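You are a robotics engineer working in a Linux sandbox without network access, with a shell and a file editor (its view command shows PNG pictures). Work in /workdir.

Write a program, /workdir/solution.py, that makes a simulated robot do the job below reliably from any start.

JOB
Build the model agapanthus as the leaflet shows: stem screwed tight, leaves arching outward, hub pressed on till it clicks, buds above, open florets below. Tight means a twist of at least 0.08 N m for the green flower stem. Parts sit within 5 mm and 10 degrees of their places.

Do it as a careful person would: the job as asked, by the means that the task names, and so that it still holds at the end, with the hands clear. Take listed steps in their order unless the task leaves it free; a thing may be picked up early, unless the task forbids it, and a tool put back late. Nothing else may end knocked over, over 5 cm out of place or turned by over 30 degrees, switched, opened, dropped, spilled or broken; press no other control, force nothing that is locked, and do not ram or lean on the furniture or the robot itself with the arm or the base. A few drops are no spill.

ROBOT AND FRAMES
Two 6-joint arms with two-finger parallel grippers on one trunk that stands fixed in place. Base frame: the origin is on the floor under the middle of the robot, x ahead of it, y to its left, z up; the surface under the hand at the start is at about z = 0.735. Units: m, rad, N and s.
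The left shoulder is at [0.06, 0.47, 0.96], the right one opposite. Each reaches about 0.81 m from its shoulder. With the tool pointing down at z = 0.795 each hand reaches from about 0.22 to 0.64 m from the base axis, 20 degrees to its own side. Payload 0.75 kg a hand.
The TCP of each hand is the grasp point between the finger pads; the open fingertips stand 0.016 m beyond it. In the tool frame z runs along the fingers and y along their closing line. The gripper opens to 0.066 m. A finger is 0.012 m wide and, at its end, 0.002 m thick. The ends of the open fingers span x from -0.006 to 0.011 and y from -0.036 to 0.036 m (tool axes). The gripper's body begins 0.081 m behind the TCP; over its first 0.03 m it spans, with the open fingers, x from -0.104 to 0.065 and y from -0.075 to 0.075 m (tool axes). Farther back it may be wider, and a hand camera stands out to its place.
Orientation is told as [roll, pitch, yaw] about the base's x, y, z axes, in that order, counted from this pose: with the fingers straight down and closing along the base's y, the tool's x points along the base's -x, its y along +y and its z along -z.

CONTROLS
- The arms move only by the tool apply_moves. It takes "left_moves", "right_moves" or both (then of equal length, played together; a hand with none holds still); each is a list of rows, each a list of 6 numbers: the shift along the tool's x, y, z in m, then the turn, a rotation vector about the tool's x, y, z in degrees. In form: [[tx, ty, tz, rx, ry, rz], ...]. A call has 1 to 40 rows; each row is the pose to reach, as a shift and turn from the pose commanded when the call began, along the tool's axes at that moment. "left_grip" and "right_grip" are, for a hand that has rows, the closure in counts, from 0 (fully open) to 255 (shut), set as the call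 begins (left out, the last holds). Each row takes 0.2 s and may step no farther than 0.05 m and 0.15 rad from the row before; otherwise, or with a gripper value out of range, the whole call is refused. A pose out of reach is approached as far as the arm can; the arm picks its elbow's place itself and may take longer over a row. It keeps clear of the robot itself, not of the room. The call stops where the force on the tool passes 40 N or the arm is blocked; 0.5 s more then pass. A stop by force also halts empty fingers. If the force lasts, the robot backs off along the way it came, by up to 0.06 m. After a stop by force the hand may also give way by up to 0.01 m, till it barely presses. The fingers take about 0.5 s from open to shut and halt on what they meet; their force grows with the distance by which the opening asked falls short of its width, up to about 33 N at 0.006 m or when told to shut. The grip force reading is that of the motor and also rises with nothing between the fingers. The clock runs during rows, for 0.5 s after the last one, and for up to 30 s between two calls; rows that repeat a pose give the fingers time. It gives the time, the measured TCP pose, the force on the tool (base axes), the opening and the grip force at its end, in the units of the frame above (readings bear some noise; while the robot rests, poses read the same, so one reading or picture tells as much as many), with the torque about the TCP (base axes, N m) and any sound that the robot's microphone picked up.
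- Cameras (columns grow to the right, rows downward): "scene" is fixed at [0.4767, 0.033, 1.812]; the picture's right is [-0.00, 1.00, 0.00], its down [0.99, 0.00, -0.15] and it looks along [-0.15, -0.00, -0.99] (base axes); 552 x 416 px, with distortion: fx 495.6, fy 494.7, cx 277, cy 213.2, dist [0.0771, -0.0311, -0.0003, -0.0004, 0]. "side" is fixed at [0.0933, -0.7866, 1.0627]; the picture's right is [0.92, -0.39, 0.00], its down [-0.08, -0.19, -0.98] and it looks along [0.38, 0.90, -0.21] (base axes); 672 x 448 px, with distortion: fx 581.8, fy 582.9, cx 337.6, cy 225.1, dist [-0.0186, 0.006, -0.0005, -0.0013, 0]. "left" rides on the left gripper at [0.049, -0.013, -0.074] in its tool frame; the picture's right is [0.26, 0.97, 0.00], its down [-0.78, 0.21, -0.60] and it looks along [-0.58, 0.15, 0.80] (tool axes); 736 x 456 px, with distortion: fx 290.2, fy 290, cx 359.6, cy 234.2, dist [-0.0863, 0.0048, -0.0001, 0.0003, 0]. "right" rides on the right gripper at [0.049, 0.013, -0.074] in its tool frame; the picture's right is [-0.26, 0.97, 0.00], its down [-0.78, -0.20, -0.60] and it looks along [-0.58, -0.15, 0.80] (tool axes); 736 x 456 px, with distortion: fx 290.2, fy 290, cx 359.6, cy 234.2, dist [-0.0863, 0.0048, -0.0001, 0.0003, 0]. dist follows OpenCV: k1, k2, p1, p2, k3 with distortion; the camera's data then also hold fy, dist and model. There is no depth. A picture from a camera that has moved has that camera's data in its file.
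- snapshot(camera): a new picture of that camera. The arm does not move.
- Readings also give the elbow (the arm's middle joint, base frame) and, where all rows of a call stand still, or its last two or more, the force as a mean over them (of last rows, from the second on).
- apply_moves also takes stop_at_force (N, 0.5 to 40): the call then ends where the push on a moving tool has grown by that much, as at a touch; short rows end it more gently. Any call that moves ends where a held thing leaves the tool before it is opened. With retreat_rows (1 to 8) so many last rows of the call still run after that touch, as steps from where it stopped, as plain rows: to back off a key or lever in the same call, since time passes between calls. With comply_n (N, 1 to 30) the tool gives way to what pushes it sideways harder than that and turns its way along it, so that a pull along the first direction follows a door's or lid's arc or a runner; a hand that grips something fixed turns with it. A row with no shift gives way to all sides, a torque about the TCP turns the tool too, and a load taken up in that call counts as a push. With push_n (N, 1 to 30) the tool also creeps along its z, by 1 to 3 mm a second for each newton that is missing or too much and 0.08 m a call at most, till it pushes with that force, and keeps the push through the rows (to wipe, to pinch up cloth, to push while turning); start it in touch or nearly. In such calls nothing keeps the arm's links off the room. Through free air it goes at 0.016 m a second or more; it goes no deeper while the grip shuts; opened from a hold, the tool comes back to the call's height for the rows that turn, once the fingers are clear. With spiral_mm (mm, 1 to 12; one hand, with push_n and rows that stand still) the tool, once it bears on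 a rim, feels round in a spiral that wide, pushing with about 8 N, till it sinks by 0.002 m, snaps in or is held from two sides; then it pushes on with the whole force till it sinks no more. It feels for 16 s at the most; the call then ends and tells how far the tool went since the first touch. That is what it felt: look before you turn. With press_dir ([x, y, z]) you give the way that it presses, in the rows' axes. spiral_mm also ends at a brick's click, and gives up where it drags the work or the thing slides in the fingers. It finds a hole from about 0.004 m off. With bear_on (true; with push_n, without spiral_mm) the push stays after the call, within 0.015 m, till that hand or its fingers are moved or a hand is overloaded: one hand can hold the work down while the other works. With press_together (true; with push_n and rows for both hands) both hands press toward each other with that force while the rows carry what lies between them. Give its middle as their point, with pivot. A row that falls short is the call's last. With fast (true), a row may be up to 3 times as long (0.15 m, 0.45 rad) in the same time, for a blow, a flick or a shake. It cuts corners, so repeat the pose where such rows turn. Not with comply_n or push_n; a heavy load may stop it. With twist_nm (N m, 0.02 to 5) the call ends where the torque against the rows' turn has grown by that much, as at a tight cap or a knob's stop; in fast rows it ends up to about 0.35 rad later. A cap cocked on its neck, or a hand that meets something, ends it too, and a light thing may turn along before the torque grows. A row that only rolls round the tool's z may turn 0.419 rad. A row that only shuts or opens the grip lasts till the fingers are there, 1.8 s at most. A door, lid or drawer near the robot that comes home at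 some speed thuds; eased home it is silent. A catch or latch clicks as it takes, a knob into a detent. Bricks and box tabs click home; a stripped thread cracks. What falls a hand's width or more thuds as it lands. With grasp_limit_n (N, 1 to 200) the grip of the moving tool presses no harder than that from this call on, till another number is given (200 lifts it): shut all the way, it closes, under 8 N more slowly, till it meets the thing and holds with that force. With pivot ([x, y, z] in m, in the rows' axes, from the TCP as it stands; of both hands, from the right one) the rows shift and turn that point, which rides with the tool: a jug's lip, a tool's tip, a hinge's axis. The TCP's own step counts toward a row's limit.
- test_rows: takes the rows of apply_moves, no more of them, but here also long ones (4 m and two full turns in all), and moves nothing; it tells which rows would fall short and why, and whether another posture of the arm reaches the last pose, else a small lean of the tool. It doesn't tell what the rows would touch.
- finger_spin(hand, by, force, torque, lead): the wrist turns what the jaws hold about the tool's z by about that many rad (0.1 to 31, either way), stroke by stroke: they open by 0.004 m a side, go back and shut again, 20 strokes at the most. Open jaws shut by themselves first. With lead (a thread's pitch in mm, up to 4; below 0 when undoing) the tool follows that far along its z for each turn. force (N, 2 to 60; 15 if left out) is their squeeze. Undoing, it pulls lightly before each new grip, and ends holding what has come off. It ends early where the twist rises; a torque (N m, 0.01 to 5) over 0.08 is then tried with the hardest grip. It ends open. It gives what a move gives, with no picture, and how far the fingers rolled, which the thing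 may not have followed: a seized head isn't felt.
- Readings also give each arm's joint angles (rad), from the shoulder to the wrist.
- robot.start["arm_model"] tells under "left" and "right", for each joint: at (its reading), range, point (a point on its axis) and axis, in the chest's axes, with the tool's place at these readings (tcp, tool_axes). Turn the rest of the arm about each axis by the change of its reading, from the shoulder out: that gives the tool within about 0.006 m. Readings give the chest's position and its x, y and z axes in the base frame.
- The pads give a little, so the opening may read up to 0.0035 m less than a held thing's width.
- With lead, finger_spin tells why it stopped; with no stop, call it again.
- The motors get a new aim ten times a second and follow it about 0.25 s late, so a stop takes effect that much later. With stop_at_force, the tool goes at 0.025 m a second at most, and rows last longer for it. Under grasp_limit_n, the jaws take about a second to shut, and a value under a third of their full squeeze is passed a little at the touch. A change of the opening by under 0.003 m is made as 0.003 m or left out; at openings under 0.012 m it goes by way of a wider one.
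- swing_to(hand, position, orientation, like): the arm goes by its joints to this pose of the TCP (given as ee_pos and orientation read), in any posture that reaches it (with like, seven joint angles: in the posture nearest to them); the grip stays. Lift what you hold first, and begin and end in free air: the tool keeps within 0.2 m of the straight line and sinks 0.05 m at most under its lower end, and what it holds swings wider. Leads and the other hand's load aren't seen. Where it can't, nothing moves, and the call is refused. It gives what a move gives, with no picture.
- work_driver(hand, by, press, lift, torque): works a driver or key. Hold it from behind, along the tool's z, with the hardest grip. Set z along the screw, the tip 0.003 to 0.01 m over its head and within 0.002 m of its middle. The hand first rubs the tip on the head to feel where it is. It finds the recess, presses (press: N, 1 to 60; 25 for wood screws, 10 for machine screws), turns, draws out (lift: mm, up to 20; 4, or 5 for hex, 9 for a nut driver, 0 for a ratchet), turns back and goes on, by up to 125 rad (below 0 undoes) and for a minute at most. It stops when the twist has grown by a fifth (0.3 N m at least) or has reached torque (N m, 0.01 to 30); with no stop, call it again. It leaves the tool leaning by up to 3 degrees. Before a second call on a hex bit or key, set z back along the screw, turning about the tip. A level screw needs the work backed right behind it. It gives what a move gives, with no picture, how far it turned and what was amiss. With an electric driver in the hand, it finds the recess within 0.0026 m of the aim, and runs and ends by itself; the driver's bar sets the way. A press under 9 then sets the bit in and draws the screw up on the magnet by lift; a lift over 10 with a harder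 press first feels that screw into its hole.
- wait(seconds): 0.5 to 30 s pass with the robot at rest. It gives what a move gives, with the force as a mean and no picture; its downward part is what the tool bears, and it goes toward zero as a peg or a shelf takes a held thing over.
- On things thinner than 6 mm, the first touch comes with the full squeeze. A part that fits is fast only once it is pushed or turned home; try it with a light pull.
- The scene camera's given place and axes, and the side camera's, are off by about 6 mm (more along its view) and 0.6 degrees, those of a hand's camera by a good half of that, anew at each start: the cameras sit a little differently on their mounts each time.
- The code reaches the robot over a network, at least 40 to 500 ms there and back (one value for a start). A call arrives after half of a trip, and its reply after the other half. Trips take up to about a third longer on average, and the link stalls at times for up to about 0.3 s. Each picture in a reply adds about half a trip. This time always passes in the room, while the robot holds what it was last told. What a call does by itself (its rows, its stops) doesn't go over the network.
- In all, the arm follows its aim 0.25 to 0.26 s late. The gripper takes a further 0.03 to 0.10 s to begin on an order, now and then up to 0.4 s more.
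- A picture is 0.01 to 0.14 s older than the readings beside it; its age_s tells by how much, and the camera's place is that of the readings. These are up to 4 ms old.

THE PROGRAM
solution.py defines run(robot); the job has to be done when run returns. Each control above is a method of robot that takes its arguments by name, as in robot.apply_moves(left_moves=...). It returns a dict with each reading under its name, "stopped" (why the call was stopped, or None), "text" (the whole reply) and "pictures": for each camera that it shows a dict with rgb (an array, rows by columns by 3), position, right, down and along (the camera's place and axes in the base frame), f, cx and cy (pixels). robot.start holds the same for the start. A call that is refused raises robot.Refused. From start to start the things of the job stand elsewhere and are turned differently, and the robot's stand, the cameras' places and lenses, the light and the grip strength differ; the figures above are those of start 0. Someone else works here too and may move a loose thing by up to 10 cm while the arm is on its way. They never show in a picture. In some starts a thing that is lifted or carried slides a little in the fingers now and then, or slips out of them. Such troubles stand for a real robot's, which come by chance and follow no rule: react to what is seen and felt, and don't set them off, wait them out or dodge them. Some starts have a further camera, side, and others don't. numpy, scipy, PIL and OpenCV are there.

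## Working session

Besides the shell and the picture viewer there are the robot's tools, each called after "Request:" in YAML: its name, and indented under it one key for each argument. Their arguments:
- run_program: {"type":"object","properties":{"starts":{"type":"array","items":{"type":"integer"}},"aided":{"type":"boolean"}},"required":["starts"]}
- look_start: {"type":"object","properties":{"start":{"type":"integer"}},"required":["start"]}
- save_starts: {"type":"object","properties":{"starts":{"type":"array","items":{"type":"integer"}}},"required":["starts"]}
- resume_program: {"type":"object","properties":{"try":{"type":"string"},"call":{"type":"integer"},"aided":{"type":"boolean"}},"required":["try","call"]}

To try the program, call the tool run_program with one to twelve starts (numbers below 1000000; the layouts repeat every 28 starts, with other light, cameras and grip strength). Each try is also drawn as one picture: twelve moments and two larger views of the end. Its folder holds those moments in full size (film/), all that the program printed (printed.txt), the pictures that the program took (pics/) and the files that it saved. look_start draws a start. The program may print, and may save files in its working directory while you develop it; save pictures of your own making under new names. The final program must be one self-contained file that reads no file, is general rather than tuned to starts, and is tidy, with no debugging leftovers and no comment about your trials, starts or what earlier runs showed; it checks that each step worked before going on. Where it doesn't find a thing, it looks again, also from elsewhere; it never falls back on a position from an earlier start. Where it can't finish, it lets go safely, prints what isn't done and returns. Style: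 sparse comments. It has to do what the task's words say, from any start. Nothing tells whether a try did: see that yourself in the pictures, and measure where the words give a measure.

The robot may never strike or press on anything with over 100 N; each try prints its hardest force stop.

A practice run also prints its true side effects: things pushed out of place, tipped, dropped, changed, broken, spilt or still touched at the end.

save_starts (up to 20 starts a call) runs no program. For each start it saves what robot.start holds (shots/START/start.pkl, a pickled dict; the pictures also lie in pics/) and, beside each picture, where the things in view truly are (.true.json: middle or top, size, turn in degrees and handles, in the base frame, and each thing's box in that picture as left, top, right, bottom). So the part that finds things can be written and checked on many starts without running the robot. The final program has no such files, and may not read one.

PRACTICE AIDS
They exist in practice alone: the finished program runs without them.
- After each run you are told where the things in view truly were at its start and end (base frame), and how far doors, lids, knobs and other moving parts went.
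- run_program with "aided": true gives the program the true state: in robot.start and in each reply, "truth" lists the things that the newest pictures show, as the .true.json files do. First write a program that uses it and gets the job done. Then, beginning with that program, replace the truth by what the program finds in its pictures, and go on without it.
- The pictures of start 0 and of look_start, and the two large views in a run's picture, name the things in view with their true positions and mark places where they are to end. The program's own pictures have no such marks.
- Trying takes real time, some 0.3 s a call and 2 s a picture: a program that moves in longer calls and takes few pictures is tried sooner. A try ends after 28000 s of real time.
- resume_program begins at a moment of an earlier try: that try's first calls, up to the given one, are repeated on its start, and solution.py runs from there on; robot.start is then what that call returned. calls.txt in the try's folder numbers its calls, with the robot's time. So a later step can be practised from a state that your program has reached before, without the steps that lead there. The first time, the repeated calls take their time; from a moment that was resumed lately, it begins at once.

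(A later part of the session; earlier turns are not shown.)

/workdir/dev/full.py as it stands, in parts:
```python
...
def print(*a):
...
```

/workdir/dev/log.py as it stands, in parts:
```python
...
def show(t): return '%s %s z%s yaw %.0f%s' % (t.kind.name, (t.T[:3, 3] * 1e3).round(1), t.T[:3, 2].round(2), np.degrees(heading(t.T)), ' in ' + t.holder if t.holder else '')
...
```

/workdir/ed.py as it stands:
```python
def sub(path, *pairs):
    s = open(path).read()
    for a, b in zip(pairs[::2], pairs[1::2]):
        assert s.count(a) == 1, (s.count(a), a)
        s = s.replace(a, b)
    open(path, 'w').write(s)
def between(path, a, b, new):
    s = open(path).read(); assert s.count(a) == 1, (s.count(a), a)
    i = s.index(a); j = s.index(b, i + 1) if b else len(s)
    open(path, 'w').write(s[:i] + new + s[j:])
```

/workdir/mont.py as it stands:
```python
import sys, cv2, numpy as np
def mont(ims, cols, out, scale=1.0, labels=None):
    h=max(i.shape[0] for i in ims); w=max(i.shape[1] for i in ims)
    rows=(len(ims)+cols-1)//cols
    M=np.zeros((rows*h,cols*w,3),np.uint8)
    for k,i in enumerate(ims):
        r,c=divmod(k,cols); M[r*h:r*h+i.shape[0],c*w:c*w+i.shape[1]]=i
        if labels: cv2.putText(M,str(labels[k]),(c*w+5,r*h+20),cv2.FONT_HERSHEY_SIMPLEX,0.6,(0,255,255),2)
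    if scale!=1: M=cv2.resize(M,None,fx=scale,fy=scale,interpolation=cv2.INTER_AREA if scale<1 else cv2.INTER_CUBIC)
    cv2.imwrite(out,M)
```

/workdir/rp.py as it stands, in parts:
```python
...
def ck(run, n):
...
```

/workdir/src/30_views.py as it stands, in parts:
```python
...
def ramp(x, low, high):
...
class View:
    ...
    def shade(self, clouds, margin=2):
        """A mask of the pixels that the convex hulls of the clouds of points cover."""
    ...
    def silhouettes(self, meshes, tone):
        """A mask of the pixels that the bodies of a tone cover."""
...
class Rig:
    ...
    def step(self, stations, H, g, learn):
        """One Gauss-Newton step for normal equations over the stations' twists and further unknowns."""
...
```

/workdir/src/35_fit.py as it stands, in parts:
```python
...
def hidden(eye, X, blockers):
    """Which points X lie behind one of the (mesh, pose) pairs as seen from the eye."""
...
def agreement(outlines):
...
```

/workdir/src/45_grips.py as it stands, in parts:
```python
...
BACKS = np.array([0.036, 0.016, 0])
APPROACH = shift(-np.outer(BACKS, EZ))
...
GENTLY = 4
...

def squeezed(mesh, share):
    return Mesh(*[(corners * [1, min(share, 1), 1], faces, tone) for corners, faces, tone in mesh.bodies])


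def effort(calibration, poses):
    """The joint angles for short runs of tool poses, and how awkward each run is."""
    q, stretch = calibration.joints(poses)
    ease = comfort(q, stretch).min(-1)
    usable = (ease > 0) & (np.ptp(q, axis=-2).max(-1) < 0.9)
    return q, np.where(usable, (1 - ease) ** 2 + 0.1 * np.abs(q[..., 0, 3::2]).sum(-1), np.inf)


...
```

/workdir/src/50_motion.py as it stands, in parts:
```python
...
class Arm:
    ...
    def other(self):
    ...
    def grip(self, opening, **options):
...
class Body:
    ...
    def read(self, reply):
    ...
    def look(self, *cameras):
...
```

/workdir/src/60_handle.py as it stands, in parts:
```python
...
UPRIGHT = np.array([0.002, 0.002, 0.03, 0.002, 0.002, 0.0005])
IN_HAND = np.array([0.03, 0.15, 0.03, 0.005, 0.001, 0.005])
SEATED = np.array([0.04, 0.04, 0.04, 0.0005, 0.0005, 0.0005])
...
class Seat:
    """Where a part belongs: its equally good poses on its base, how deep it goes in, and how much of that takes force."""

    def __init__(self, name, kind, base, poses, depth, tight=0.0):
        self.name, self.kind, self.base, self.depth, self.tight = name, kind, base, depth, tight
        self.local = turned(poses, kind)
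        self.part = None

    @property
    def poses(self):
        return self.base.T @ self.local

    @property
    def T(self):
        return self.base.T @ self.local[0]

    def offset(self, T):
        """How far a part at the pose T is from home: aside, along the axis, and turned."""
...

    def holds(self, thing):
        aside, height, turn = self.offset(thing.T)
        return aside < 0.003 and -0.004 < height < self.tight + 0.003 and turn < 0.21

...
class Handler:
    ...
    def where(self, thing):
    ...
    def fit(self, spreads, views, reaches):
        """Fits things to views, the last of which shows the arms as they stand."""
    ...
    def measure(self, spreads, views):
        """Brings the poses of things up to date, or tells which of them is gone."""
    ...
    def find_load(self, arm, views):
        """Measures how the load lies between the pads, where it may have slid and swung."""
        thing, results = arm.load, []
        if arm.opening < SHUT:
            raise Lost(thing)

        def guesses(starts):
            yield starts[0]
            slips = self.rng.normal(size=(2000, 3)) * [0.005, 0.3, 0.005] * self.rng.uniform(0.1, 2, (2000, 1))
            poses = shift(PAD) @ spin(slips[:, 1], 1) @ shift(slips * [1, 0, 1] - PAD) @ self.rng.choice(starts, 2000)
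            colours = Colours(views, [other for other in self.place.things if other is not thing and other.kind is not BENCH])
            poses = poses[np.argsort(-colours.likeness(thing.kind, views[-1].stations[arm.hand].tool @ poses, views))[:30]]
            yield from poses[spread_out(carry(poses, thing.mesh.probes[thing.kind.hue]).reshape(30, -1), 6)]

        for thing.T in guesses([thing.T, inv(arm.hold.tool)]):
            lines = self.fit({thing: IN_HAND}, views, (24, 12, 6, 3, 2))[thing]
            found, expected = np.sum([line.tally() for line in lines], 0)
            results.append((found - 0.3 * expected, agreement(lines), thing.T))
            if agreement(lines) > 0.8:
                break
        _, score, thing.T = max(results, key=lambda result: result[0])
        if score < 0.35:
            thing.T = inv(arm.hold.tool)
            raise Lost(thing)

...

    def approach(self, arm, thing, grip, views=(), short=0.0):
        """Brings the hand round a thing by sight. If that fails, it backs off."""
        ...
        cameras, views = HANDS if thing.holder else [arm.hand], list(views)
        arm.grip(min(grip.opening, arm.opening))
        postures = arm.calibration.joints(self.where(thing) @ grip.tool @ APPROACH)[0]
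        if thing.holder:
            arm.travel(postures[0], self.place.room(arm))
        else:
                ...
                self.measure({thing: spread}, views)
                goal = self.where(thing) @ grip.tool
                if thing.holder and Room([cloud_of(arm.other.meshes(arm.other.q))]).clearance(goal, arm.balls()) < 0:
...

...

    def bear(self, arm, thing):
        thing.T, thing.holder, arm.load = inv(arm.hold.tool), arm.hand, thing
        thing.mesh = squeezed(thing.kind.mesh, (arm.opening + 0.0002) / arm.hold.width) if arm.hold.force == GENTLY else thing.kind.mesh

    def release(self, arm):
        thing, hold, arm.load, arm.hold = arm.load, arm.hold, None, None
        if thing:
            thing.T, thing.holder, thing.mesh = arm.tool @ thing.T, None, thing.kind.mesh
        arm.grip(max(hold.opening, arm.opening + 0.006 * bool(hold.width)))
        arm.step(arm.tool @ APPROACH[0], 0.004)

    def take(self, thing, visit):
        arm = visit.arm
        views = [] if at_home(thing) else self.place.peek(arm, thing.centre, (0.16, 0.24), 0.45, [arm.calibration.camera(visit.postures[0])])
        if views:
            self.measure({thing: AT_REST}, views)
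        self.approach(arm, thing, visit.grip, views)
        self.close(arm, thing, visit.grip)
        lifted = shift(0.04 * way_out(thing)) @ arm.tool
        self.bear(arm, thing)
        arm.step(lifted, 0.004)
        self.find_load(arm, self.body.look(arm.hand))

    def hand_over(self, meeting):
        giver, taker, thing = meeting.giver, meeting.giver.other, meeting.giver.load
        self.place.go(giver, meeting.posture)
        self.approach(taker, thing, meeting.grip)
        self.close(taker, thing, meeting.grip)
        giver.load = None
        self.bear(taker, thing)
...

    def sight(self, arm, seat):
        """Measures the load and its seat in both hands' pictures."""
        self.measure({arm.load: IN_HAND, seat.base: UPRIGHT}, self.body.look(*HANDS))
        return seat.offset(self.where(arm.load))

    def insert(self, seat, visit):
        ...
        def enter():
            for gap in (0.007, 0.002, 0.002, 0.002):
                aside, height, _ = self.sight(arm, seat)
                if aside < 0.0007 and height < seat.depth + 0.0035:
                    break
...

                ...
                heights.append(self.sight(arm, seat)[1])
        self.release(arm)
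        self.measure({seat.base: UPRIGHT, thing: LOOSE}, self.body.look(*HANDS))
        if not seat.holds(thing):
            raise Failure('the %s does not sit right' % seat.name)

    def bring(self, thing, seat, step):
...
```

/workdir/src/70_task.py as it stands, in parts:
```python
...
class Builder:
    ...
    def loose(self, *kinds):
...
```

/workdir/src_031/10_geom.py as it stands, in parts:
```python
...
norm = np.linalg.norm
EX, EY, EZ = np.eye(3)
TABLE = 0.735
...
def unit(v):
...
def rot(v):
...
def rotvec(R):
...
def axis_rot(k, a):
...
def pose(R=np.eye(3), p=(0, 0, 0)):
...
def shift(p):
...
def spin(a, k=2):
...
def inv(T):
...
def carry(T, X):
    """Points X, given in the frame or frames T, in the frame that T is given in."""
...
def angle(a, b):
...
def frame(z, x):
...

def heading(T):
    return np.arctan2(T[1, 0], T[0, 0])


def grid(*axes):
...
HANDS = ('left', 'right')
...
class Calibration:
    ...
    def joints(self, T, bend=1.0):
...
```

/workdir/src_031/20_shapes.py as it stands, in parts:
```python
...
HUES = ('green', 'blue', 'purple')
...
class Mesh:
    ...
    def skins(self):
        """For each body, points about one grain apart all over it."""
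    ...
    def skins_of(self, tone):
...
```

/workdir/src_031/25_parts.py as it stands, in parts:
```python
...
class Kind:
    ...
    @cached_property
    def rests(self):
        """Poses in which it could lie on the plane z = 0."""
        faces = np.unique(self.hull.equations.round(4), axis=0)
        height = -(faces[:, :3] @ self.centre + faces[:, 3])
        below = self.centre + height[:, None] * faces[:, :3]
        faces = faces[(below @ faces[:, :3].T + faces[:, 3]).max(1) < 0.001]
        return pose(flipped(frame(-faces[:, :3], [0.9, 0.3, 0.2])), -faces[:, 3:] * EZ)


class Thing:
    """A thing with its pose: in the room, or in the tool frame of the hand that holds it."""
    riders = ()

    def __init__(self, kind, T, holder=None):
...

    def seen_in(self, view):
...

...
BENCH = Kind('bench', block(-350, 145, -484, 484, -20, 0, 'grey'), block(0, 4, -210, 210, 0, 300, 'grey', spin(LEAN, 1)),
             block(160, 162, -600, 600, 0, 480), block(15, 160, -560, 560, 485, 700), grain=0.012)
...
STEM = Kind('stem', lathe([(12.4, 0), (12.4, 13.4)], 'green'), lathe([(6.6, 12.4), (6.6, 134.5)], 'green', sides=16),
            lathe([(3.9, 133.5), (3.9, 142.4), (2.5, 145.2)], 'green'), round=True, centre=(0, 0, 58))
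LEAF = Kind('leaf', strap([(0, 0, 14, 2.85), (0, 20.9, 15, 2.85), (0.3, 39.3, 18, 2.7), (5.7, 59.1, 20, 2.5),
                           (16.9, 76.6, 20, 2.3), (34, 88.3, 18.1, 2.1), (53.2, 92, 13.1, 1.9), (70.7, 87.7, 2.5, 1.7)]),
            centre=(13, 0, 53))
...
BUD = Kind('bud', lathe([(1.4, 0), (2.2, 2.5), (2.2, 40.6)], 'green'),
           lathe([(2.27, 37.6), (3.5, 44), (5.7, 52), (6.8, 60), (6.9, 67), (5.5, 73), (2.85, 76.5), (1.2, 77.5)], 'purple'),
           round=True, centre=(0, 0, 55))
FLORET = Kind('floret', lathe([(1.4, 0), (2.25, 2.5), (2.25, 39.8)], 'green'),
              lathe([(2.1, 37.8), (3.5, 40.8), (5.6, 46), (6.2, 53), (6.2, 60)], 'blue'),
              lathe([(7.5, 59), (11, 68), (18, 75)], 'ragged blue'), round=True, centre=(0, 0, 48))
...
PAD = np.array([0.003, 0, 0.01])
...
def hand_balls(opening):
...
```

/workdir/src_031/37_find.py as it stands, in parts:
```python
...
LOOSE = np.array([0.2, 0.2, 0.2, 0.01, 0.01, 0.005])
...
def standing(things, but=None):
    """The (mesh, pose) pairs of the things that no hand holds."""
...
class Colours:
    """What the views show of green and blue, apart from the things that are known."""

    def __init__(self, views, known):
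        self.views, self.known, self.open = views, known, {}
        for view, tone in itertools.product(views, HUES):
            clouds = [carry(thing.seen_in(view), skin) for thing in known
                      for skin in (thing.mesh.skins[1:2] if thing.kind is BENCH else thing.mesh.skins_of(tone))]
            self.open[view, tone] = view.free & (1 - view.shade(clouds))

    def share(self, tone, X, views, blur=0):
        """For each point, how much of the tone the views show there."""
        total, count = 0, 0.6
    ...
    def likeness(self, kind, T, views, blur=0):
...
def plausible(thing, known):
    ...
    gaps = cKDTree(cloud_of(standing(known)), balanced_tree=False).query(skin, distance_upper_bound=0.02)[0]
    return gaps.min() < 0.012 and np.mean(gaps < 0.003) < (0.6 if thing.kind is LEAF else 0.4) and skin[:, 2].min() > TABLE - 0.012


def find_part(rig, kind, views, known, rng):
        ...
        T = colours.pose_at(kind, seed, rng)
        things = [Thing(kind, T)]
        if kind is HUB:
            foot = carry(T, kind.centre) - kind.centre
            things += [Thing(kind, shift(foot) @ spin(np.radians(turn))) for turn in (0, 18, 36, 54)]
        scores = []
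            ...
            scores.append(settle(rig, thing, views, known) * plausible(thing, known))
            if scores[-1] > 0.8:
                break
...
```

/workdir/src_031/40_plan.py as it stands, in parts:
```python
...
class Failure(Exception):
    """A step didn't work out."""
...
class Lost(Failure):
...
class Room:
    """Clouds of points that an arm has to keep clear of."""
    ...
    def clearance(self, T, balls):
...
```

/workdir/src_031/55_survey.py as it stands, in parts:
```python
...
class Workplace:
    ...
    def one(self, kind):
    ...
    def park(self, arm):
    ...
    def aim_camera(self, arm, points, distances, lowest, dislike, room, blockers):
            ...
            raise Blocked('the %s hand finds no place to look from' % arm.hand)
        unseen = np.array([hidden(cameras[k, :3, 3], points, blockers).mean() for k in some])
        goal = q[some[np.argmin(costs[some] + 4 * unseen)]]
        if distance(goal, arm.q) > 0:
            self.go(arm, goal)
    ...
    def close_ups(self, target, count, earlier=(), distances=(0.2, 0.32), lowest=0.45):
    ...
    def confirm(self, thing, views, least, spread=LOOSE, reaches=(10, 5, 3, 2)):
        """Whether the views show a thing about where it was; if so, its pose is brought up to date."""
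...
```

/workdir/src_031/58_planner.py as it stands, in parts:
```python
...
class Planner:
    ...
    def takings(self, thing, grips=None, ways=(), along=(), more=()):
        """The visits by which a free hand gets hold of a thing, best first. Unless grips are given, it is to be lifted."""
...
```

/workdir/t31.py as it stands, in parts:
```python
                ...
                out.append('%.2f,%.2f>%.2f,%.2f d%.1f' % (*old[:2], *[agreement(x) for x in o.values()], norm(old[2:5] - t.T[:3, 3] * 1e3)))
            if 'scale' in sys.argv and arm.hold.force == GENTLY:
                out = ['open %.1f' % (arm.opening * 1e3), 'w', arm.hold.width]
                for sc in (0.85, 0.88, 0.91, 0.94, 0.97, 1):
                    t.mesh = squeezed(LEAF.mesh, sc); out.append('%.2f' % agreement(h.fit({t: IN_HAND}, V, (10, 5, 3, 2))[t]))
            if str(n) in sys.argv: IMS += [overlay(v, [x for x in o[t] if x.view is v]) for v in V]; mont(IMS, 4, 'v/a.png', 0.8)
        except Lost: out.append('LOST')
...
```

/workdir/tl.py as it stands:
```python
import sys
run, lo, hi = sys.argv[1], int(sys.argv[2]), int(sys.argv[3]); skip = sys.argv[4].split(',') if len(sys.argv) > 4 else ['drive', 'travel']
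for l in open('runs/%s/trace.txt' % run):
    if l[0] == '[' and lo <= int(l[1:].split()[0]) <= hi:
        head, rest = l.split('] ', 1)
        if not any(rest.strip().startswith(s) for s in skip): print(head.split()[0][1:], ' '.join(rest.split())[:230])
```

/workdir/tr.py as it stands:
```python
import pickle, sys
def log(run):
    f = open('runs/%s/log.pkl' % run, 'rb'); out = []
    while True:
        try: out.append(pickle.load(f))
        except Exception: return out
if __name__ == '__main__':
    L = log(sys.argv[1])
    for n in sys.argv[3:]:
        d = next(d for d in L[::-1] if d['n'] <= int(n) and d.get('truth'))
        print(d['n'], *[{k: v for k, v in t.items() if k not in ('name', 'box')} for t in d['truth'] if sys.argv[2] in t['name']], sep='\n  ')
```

View /workdir/v/a.png

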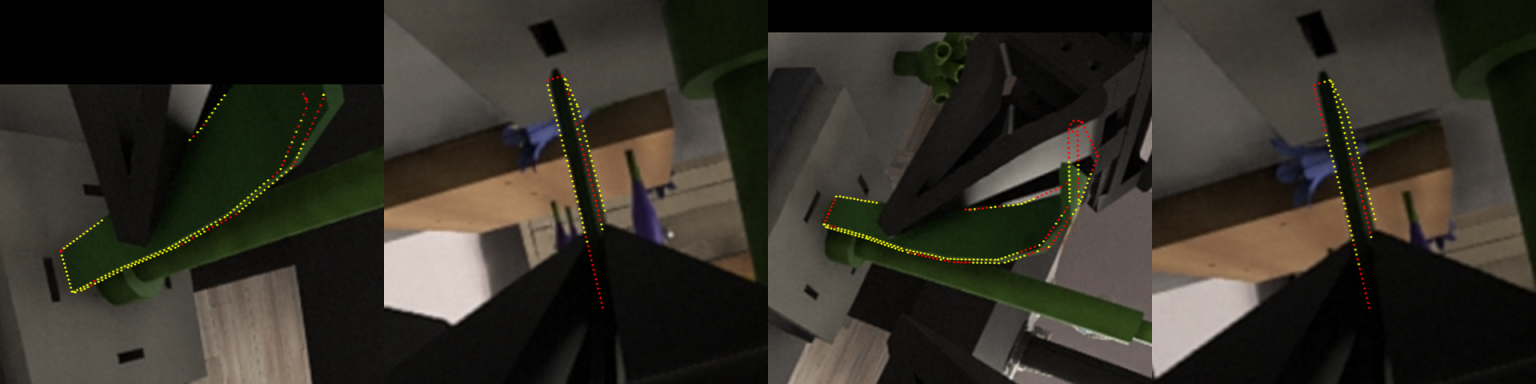

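```bash
cd /workdir; cat > e_.py <<'E'
from ed import *
between('src/45_grips.py', 'def squeezed(', '\n\ndef effort', '''def squeezed(mesh, grip, share):
    """A soft part's shape between the fingers."""
    squeeze = grip.tool @ np.diag([1, share, 1, 1]) @ inv(grip.tool)
    return Mesh(*[(carry(squeeze, corners), faces, tone) for corners, faces, tone in mesh.bodies])
''')
sub('src/60_handle.py', 'squeezed(thing.kind.mesh, (', 'squeezed(thing.kind.mesh, arm.hold, (')
sub('t31.py', " and arm.hold.force == GENTLY", " and arm.hold.force != GENTLY", "(0.85, 0.88, 0.91, 0.94, 0.97, 1)", "(1, 0.9, 0.85, 0.8, 0.75, 0.7, 0.6)", "squeezed(LEAF.mesh, sc)", "squeezed(t.kind.mesh, arm.hold, sc)", "V, (10, 5, 3, 2))[t]", "V, (20, 10, 5, 3, 2))[t]")
E
python e_.py; export OMP_NUM_THREADS=1 OPENBLAS_NUM_THREADS=1; echo 12 3 6 13 | tr ' ' '\n' | xargs -P2 -I{} sh -c "python t31.py 031_start{} leaf scale 2>&1 | grep open"; python t31.py 031_start13 floret,bud scale 2>&1 | grep open
```

```text
3 271 leaf 1 open 1.1 w 0.0028 0.77 0.85 0.86 0.88 0.91 0.91 0.86 swing 3 1.8s
3 386 leaf 0 open 1.3 w 0.0028 0.78 0.82 0.87 0.84 0.82 0.86 0.86 swing 2 1.9s
12 279 leaf 1 open 1.3 w 0.0028 0.56 0.69 0.76 0.77 0.77 0.77 0.73 swing 2 1.6s
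12 421 leaf 1 open 1.0 w 0.0028 0.58 0.63 0.72 0.80 0.82 0.79 0.76 swing 3 1.5s
12 592 leaf 0 open 1.3 w 0.0028 0.84 0.82 0.89 0.88 0.86 0.85 0.83 swing 4 1.4s
13 244 leaf 1 open 1.1 w 0.0028 0.55 0.67 0.61 0.67 0.72 0.72 0.73 swing 2 1.7s
13 309 leaf 0 open 1.3 w 0.0028 0.69 0.77 0.73 0.80 0.83 0.88 0.86 swing 3 1.8s
6 293 leaf 1 open 1.2 w 0.0028 0.66 0.79 0.84 0.87 0.89 0.89 0.79 swing 1 1.7s
6 345 leaf 0 open 1.2 w 0.0028 0.62 0.73 0.85 0.89 0.92 0.85 0.79 swing 4 1.7s
6 402 leaf 26 open 1.2 w 0.0024 0.75 0.83 0.89 0.95 0.94 0.94 0.80 swing 7 2.0s
6 560 leaf 26 open 1.3 w 0.0024 0.73 0.78 0.83 0.89 0.90 0.90 0.83 swing 7 1.4s
13 609 bud 6 open 12.3 w 0.013699999999999999 0.91 0.79 0.75 0.72 0.69 0.69 0.66 swing 3 1.1s
13 649 bud 7 open 12.5 w 0.013699999999999999 0.93 0.82 0.70 0.65 0.57 0.59 0.59 swing 3 1.0s
13 698 bud 5 open 12.5 w 0.013699999999999999 0.92 0.77 0.76 0.79 0.74 0.73 0.70 swing 2 1.0s
13 741 bud 7 open 12.5 w 0.013699999999999999 0.94 0.84 0.74 0.66 0.62 0.59 0.57 swing 3 0.9s
13 779 bud 5 open 12.5 w 0.013699999999999999 0.93 0.82 0.85 0.82 0.76 0.76 0.77 swing 3 1.0s
13 829 bud 1 open 4.4 w 0.0044 0.67 0.65 0.63 0.61 0.60 0.61 0.52 swing 2 1.7s
13 872 bud 5 open 12.2 w 0.013699999999999999 0.92 0.77 0.75 0.71 0.73 0.74 0.66 swing 1 1.0s
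13 962 floret 5 open 11.0 w 0.012199999999999999 0.92 0.81 0.72 0.65 0.57 0.59 0.62 swing 2 0.9s
13 1009 floret 5 open 11.0 w 0.012199999999999999 0.93 0.81 0.65 0.64 0.71 0.76 0.71 swing 1 0.9s
13 1069 floret 20 open 11.0 w 0.0124 0.90 0.83 0.69 0.67 0.58 0.54 0.60 swing 0 0.9s
13 1117 floret 18 open 11.4 w 0.0124 0.89 0.82 0.73 0.62 0.59 0.60 0.56 swing 3 0.9s
13 1175 floret 19 open 11.2 w 0.0124 0.93 0.91 0.83 0.72 0.57 0.49 0.53 swing 2 0.9s
13 1258 floret 0 open 3.0 w 0.0045 0.86 0.80 0.73 0.82 0.74 0.62 0.52 swing 3 0.9s
13 1308 floret 0 open 4.2 w 0.0045 0.81 0.83 0.85 0.81 0.68 0.59 0.47 swing 4 1.4s
```

```bash
cd /workdir; python ins.py 031_start6 | grep ">26" | cut -c1-260; python ins.py 031_start13 | grep leaf | cut -c1-200; python tl.py 031_start6 402 443 drive,travel,measure,POINT | tr '\n' ';'; python fits.py 031_start6:420,428,434,439
```

```text
375 leaf R3 >26 I@402 0.7/1.4 0.5/3.3 0.6/-5.5 0.1/-12.1 0.3/-14.4 0.3/-14.2 0.6/-14.6 H[ 0.6 -0. 3.5]
517 leaf R15 >7 >26 I@560 0.4/2.1 2.4/0.0 1.1/0.7 0.6/1.3 1.9/-0.4 1.1/-2.0 0.6/-2.6 0.8/-6.2 0.4/-10.2 0.3/-15.2 H[0.7 0.1 3.5]
235 leaf R1 I@244 0.6/2.8 0.2/-1.7 0.3/-5.1 0.4/-7.6 0.5/-8.9 1.3/-7.1 H[1. 0.1 3.7]
280 leaf R27 >0 I@309 0.4/4.7 0.3/2.5 0.9/-5.0 1.5/-10.3 2.4/-16.5 H[0.6 0.2 3.6]
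343 leaf R14 I@353 1.6/-3.3 0.5/-0.2 0.6/-2.9 0.5/-5.2 0.8/-12.2 0.8/-17.7 H[0.4 0.2 3.4]
396 leaf R1 >33 >40 >14 I@458 0.1/2.1 0.6/-3.9 1.1/-9.4 1.0/-14.6 1.4/-17.2 H[0.6 0.3 3.4]
402 INSERT leaf left 0.6;410 sight aside 1.5 over mouth 19.0 turn 2.8;413 sight aside 0.7 over mouth 6.5 turn 0.2;421 sight aside 0.7 over mouth 1.4 turn 0.2;424 sight aside 0.5 over mouth 3.3 turn 1.1;427 sight aside 0.6 over mouth -5.5 turn 1.9;430 sight aside 0.1 over mouth -12.1 turn 1.2;433 sight aside 0.3 over mouth -14.4 turn 0.6;436 sight aside 0.3 over mouth -14.2 turn 1.1;439 sight aside 0.6 over mouth -14.6 turn 0.6;443 HOLDS True leaf [ 0.6 -0. 3.5];443 TAKE leaf [ 581.5 -212.1 739.4] z[-0. 0.01 1. ] yaw -89 right 14 0.5;
```

View /workdir/v/a.png

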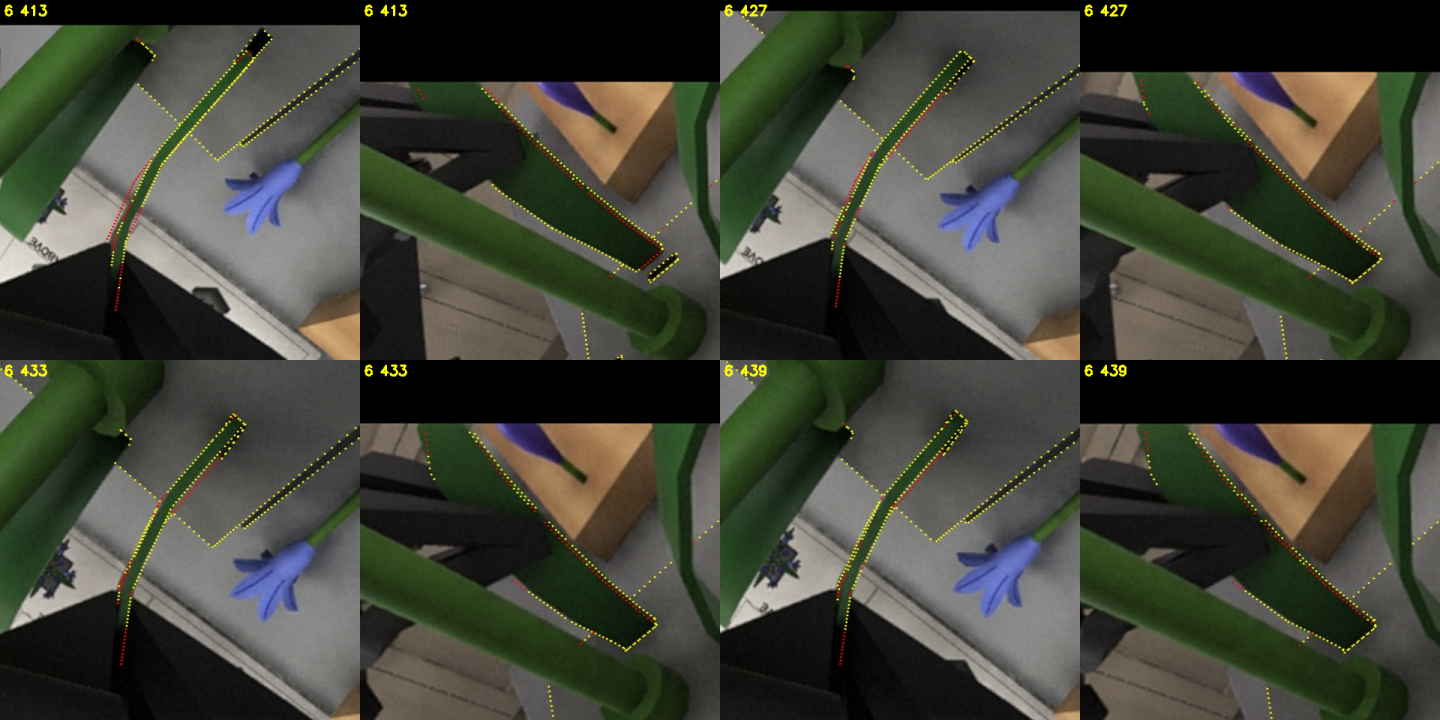

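```bash
cd /workdir; python - <<'E'
s = open('t31.py').read()
a = s.index("                for sc in"); b = s.index("            if str(n)")
s = s[:a] + '''                t.mesh = Mesh(*[(c * [0.75, 1, 1], f, tone) for c, f, tone in LEAF.mesh.bodies])
                for m in (t.mesh, squeezed(LEAF.mesh, arm.hold, 0.75)):
                    t.mesh = m
                    for _ in range(3): a = agreement(h.fit({t: LOOSE}, V, (20, 10, 5, 3, 2))[t])
                    D = t.T @ arm.hold.tool; out.append('| %.2f pad %s rot %s' % (a, ((carry(D, PAD) - PAD) * 1e3).round(1), np.degrees(rotvec(D[:3, :3])).round(1)))
''' + s[b:]
open('t32.py', 'w').write(s)
E
export OMP_NUM_THREADS=1 OPENBLAS_NUM_THREADS=1; echo 3 6 | tr ' ' '\n' | xargs -P2 -I{} sh -c "python t32.py 031_start{} leaf scale 2>&1 | grep open"
```

```text
3 271 leaf 1 open 1.1 w 0.0028 | 0.91 pad [-2.5  0.2  3.1] rot [ 0.7  1.6 -1. ] | 0.91 pad [-2.5  0.2  3.1] rot [ 0.7  1.6 -1. ] swing 2 1.8s
3 386 leaf 0 open 1.3 w 0.0028 | 0.82 pad [1.7 0.9 0.3] rot [-6.   1.9 -2.8] | 0.83 pad [1.7 0.9 0.3] rot [-6.1  1.9 -2.8] swing 2 1.9s
6 293 leaf 1 open 1.2 w 0.0028 | 0.89 pad [-1.7  0.3  1.1] rot [ 1.   0.  -1.1] | 0.89 pad [-1.7  0.3  1.1] rot [ 1.   0.  -1.1] swing 1 1.8s
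6 345 leaf 0 open 1.2 w 0.0028 | 0.93 pad [-1.2  0.2  3.4] rot [-1.   1.6  1.1] | 0.93 pad [-1.2  0.2  3.4] rot [-1.   1.7  1.1] swing 2 1.7s
6 402 leaf 26 open 1.2 w 0.0024 | 0.90 pad [ 2.   2.6 -3.4] rot [ 0.7  0.8 -5.1] | 0.94 pad [ 1.5  0.3 -2. ] rot [-3.   0.5  0.8] swing 3 1.9s
6 560 leaf 26 open 1.3 w 0.0024 | 0.84 pad [ 1.9  2.8 -1.9] rot [ 0.6 -0.7 -4.6] | 0.90 pad [1.8 0.1 0.6] rot [-4.3  0.2  1.1] swing 4 1.5s
```

```bash
cd /workdir; cat > e_.py <<'E'
from ed import *
sub('src/10_geom.py', '''def heading(T):''', '''def rigid(M):
    """The pose that is nearest to a stretched one."""
    return pose(frame(M[:3, 2], M[:3, 0]), M[:3, 3])


def heading(T):''')
between('src/45_grips.py', 'def squeezed(', 'def effort', '')
sub('src/25_parts.py', '''    riders = ()
''', '''    riders, squash = (), np.eye(4)
''', '''    @property
    def stack(self):''', '''    def squeeze(self, share, tool=np.eye(4)):
        """Narrows its shape along the closing line of a hand."""
        squash = tool @ np.diag([1, share, 1, 1]) @ inv(tool)
        self.squash = inv(rigid(squash)) @ squash
        bodies = [(carry(self.squash, corners), faces, tone) for corners, faces, tone in self.kind.mesh.bodies]
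        self.mesh = Mesh(*bodies) if share < 1 else self.kind.mesh

    def tool_for(self, grip):
        return rigid(self.squash @ grip.tool @ shift(PAD)) @ shift(-PAD)

    @property
    def stack(self):''')
H = 'src/60_handle.py'
sub(H, '''how deep it goes in, and how much of that takes force."""

    def __init__(self, name, kind, base, poses, depth, tight=0.0):
        self.name, self.kind, self.base, self.depth, self.tight = name, kind, base, depth, tight
''', '''how deep it goes in, how much of that takes force,
    and how far it can lean there."""

    def __init__(self, kind, base, poses, depth, tight=0.0, play=0.0):
        self.name, self.kind, self.base, self.depth, self.tight, self.play = kind.name, kind, base, depth, tight, play
''', '''    def holds(self, thing):''', '''    def rests(self):
        """The poses that a loosely fitting part may lean into."""
        leans = self.play * np.r_[axis_rot(2, np.radians(np.arange(0, 360, 20)))[..., 0], [0 * EX]]
        poses = self.T @ shift(self.depth / 2 * EZ) @ pose(rot(leans)) @ shift(-self.depth / 2 * EZ)
        heights = carry(poses, self.kind.centre)[:, 2]
        return poses[heights < heights.min() + (0.001 if np.ptp(heights) < 0.001 else 0.0002)]

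    def holds(self, thing):''',
'''        arm.grip(min(grip.opening, arm.opening))
        postures = arm.calibration.joints(self.where(thing) @ grip.tool @ APPROACH)[0]
''', '''        self.narrow(arm, grip.opening)
        postures = arm.calibration.joints(self.where(thing) @ thing.tool_for(grip) @ APPROACH)[0]
''', 'goal = self.where(thing) @ grip.tool', 'goal = self.where(thing) @ thing.tool_for(grip)',
'''    def approach(self, arm''', '''    def narrow(self, arm, opening):
        """Closes an empty hand down to an opening, in a place where nothing gets between its fingers."""
        if opening < arm.opening - 0.001:
            swept = np.concatenate([hand_balls(width) for width in np.arange(opening, arm.opening, 0.008)])
            if self.place.room(arm).clearance(arm.tool, swept) < 0.003:
                self.place.park(arm)
            arm.grip(opening)

    def approach(self, arm''')
between(H, '    def bear(self', '    def take(self', '''    def bear(self, arm, thing):
        if thing.kind is LEAF:
            thing.squeeze(np.clip((arm.opening + 0.0002) / arm.hold.width, 0.75, 1), arm.hold.tool)
        thing.T, thing.holder, arm.load = inv(thing.tool_for(arm.hold)), arm.hand, thing

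    def release(self, arm, rests=()):
        """Opens and draws back so as to stay clear of everything, also of a load that leans into one of some poses."""
        thing, hold, arm.load, arm.hold = arm.load, arm.hold, None, None
        room, clouds, options = self.place.room(arm), [], []
        if thing:
            thing.T, thing.holder = arm.tool @ thing.T, None
            thing.squeeze(1)
            clouds = [carry(T, thing.mesh.skin) for T in (thing.T, *rests)]
        ways = -unit(grid((-1.2, -0.6, -0.25, 0, 0.25, 0.6, 1.2), (-0.25, 0, 0.25), (1,)))
        runs = arm.tool @ shift(ways[:, None] * np.linspace(0.004, BACKS[0], 7)[:, None])
        part, awkward = Room(clouds, 0), 0.05 * np.minimum(effort(arm.calibration, runs)[1], 30) + 0.1 * angle(ways, -EZ)
        least = max(hold.opening, arm.opening + 0.006 * bool(hold.width))
        for opening in np.arange(least, least + 0.025, 0.006) if hold.width else [least]:
            balls = hand_balls(opening)
            if room.clearance(arm.tool, balls) < min(room.clearance(arm.tool, hand_balls(least)) - 0.0005, 0.003):
                break
            gaps = np.minimum(room.clearance(runs, balls), part.clearance(runs, balls))
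            costs = 3 * (ramp(gaps, 0.008, -0.004) ** 2).mean(1) + awkward + 3 * opening
            options.append((costs.min(), opening, costs.argmin()))
        _, opening, way = min(options)
        arm.grip(opening)
        arm.step(runs[way, -1], 0.004)

''')
sub(H, 'guesses([thing.T, inv(arm.hold.tool)])', 'guesses([thing.T, inv(thing.tool_for(arm.hold))])', 'thing.T = inv(arm.hold.tool)', 'thing.T = inv(thing.tool_for(arm.hold))',
'''    def sight(self, arm, seat):
        """Measures the load and its seat in both hands' pictures."""
        self.measure({arm.load: IN_HAND, seat.base: UPRIGHT}, self.body.look(*HANDS))
        return seat.offset(self.where(arm.load))
''', '''    def sight(self, arm, seat, afresh=False):
        """Measures the load and its seat in both hands' pictures."""
        views = self.body.look(*HANDS)
        if afresh:
            self.find_load(arm, views)
        self.measure({arm.load: IN_HAND, seat.base: UPRIGHT}, views)
        return seat.offset(self.where(arm.load))

    def sits(self, seat, thing, views):
        """Whether the views show a part in its seat. If they leave a doubt, closer ones are added to them."""
        for closer in (0, 3):
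            views += self.place.close_ups(thing.centre, closer, views, lowest=0.1)
            if seat.play:
                colours, rests = Colours(views[-4:], [other for other in self.place.things if other is not thing]), seat.rests()
                thing.T = rests[colours.likeness(thing.kind, rests, views[-4:]).argmax()]
            if self.place.confirm(thing, views, 0.55, SEATED, (6, 3, 2)) and seat.holds(thing):
                return True
        return False
''', '''                aside, height, _ = self.sight(arm, seat)
                if aside < 0.0007''', '''                aside, height, _ = self.sight(arm, seat, afresh=gap > 0.002)
                if aside < 0.0007''',
'''        self.release(arm)
        self.measure({seat.base: UPRIGHT, thing: LOOSE}, self.body.look(*HANDS))
        if not seat.holds(thing):
            raise Failure('the %s does not sit right' % seat.name)
''', '''        self.release(arm, seat.rests() if seat.play else ())
        if not self.sits(seat, thing, self.body.look(*HANDS)):
            raise Lost(thing)
''', " if other is not thing and other.kind is not BENCH])", " if other is not thing])")
sub('src/55_survey.py', '''        unseen = np.array([hidden(cameras[k, :3, 3], points, blockers).mean() for k in some])
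        goal = q[some[np.argmin(costs[some] + 4 * unseen)]]
''', '''        backdrop = standing(thing for thing in self.things if thing.kind in (STEM, LEAF, BUD, FLORET))
        unclear = [4 * hidden(eye, points, blockers).mean() + hidden(eye, 2 * points - eye, backdrop).mean() for eye in cameras[some, :3, 3]]
        goal = q[some[np.argmin(costs[some] + unclear)]]
''')
F = 'src/37_find.py'
sub(F, '''    def __init__(self, views, known):
        self.views, self.known, self.open = views, known, {}
        for view, tone in itertools.product(views, HUES):
            clouds = [carry(thing.seen_in(view), skin) for thing in known
                      for skin in (thing.mesh.skins[1:2] if thing.kind is BENCH else thing.mesh.skins_of(tone))]
            self.open[view, tone] = view.free & (1 - view.shade(clouds))
''', '''    def __init__(self, views, known):
        self.views, self.known, self.open = views, known, {}
        for view in views:
            meshes = [(thing.mesh, thing.seen_in(view)) for thing in known]
            free = view.free & (1 - view.shade([carry(thing.T, thing.mesh.skins[1]) for thing in known if thing.kind is BENCH]))
            green, blue, purple = (cv2.dilate(view.silhouettes(meshes, tone), np.ones((7, 7))) for tone in HUES)
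            self.open[view, 'green'] = free & (1 - green)
            self.open[view, 'blue'] = self.open[view, 'purple'] = free & (1 - (blue | purple))
''', '''        things = [Thing(kind, T)]
''', '''        things = [Thing(kind, T)]
        if kind is STEM:
            things.append(Thing(kind, T @ shift(2 * kind.mesh.middle) @ spin(np.pi, 0)))
''', 'if scores[-1] > 0.8:', 'if scores[-1] > 0.85:',
'''    return gaps.min() < 0.012 and np.mean(gaps < 0.003) < (0.6 if thing.kind is LEAF else 0.4) and skin[:, 2].min() > TABLE - 0.012
''', '''    x, y, z = carry(inv(next(other.T for other in known if other.kind is BENCH)), skin).T
    sunk = z < np.where((x > -0.335) & (np.abs(y) < 0.47), -0.005, -0.012)
    return gaps.min() < 0.012 and np.mean(gaps < 0.003) < (0.6 if thing.kind is LEAF else 0.4) and not sunk.any()
''')
E
python e_.py
```

```text
(no output)
```

```bash
cd /workdir; python tl.py 031_start6 1075 1104 drive,travel,POINT,HOLDS | cut -c1-150 | head -24; cat > t33.py <<'E'
from rp import *
import top
for run, n, kind in (('031_start8', 740, BUD), ('031_start12', 720, LEAF)):
    b = ck(run, n); print(run, b.call_number)
    for t in b.loose(kind):
        vs = b.planner.takings(t); print(show(t), t.T[:3, 1].round(2), len(vs), [(a.hand, bool(a.load)) for a in b.arms.values()])
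        print('  near', [(o.kind.name, round(cKDTree(carry(o.T, o.mesh.skin)).query(carry(t.T, t.mesh.skin))[0].min() * 1e3)) for o in b.place.things if o is not t and norm(o.centre - t.centre) < 0.2])
E
sed -i '/import top/d' t33.py; python t33.py; python tl.py 031_start12 680 2000 drive,travel,POINT,HOLDS,measure,confirm,CLOSEUPS,PRINT,FORGET,sight,grip | cut -c1-150 | head -20
```

```text
1075 measure [0.91] floret [53. 0.4 18.3] z[-0.99 0. -0.15] yaw -90 in left
1075 INSERT floret left 3.2
1078 measure [0.77] hub [401.5 92.3 909.3] z[0. 0. 1.] yaw -125
1081 measure [0.92 0.8 ] floret [53. 0.4 19. ] z[-0.99 0. -0.17] yaw -90 in left hub [401.3 93.7 909.4] z[0. 0. 1.] yaw -125
1081 sight aside 3.4 over mouth 14.2 turn 0.9
1082 PRINT Setback: the floret has shifted in the hand
1083 INSERT floret left 3.1
1084 measure [0.79] hub [401.5 93.7 909.4] z[0. 0. 1.] yaw -125
1087 measure [0.84 0.81] floret [53.1 0.5 19.7] z[-0.99 0. -0.17] yaw -90 in left hub [401.7 93.8 909.5] z[0. 0. 1.] yaw -125
1087 sight aside 3.4 over mouth 14.3 turn 0.2
1090 measure [0.83 0.79] floret [53.1 0.5 19.6] z[-0.98 -0.01 -0.18] yaw -90 in left hub [401.6 93.7 909.6] z[0. 0. 1.] yaw -125
1090 sight aside 0.8 over mouth 7.6 turn 0.7
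1091 PRINT Setback: the floret has shifted in the hand
1092 INSERT floret left 3.1
1093 measure [0.81] hub [401.7 93.6 909.5] z[0. 0. 1.] yaw -125
1096 measure [0.93 0.83] floret [53. 0.4 19.1] z[-0.99 0. -0.17] yaw -90 in left hub [401.5 93.5 909.6] z[0. 0. 1.] yaw -125
1096 sight aside 1.7 over mouth 15.7 turn 0.7
1097 PRINT Setback: the floret has shifted in the hand
1098 INSERT floret left 3.3
1099 measure [0.82] hub [401.7 93.7 909.6] z[0. 0. 1.] yaw -124
1102 measure [0.93 0.82] floret [53. 0.4 19.2] z[-0.99 0. -0.17] yaw -90 in left hub [401.6 93.7 909.6] z[0. 0. 1.] yaw -125
1102 sight aside 1.1 over mouth 15.7 turn 0.4
1103 PRINT Setback: the floret has shifted in the hand
1104 INSERT floret left 3.1
031_start8 740
bud [374.3 281.  739. ] z[ 0. -0.  1.] yaw 0 [-0.  1.  0.] 0 [('left', False), ('right', False)]
  near [('bud board', 1), ('floret', 38), ('floret', 139), ('floret', 0)]
031_start12 715
leaf [463.5  58.9 763.4] z[ 0.65  0.53 -0.54] yaw 39 [ 0.63 -0.78  0.  ] 0 [('left', False), ('right', False)]
  near [('plinth', 49), ('stem', 93), ('leaf', 71), ('leaf', 109), ('leaf', 97), ('floret', 52), ('floret', 65), ('floret', 141)]
683 SHOVE leaf [458.9 54.8 746.2] z[ 0.75 0.61 -0.26] yaw 40
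706 ADD leaf [463.5 58.9 763.4] z[ 0.65 0.53 -0.54] yaw 39
715 SHOVE leaf [463.5 58.9 763.4] z[ 0.65 0.53 -0.54] yaw 39
739 ADD leaf [464. 50.8 763.2] z[ 0.58 0.61 -0.54] yaw 47
747 SHOVE leaf [464. 50.8 763.2] z[ 0.58 0.61 -0.54] yaw 47
771 ADD leaf [462.1 54.1 763.2] z[ 0.61 0.58 -0.54] yaw 43
778 SHOVE leaf [462.1 54.1 763.2] z[ 0.61 0.58 -0.54] yaw 43
804 ADD leaf [489.6 28.3 747. ] z[ 0.37 0.89 -0.28] yaw 68
812 SHOVE leaf [489.6 28.3 747. ] z[ 0.37 0.89 -0.28] yaw 68
813 SHOVE leaf [489.6 28.3 747. ] z[ 0.37 0.89 -0.28] yaw 68
846 ADD leaf [491.1 29.8 752.1] z[ 0.35 0.86 -0.37] yaw 69
846 SHOVE leaf [491.1 29.8 752.1] z[ 0.35 0.86 -0.37] yaw 69
868 ADD leaf [492.3 33.8 762.8] z[ 0.31 0.78 -0.55] yaw 69
876 SHOVE leaf [492.3 33.8 762.8] z[ 0.31 0.78 -0.55] yaw 69
877 SHOVE leaf [492.3 33.8 762.8] z[ 0.31 0.78 -0.55] yaw 69
```

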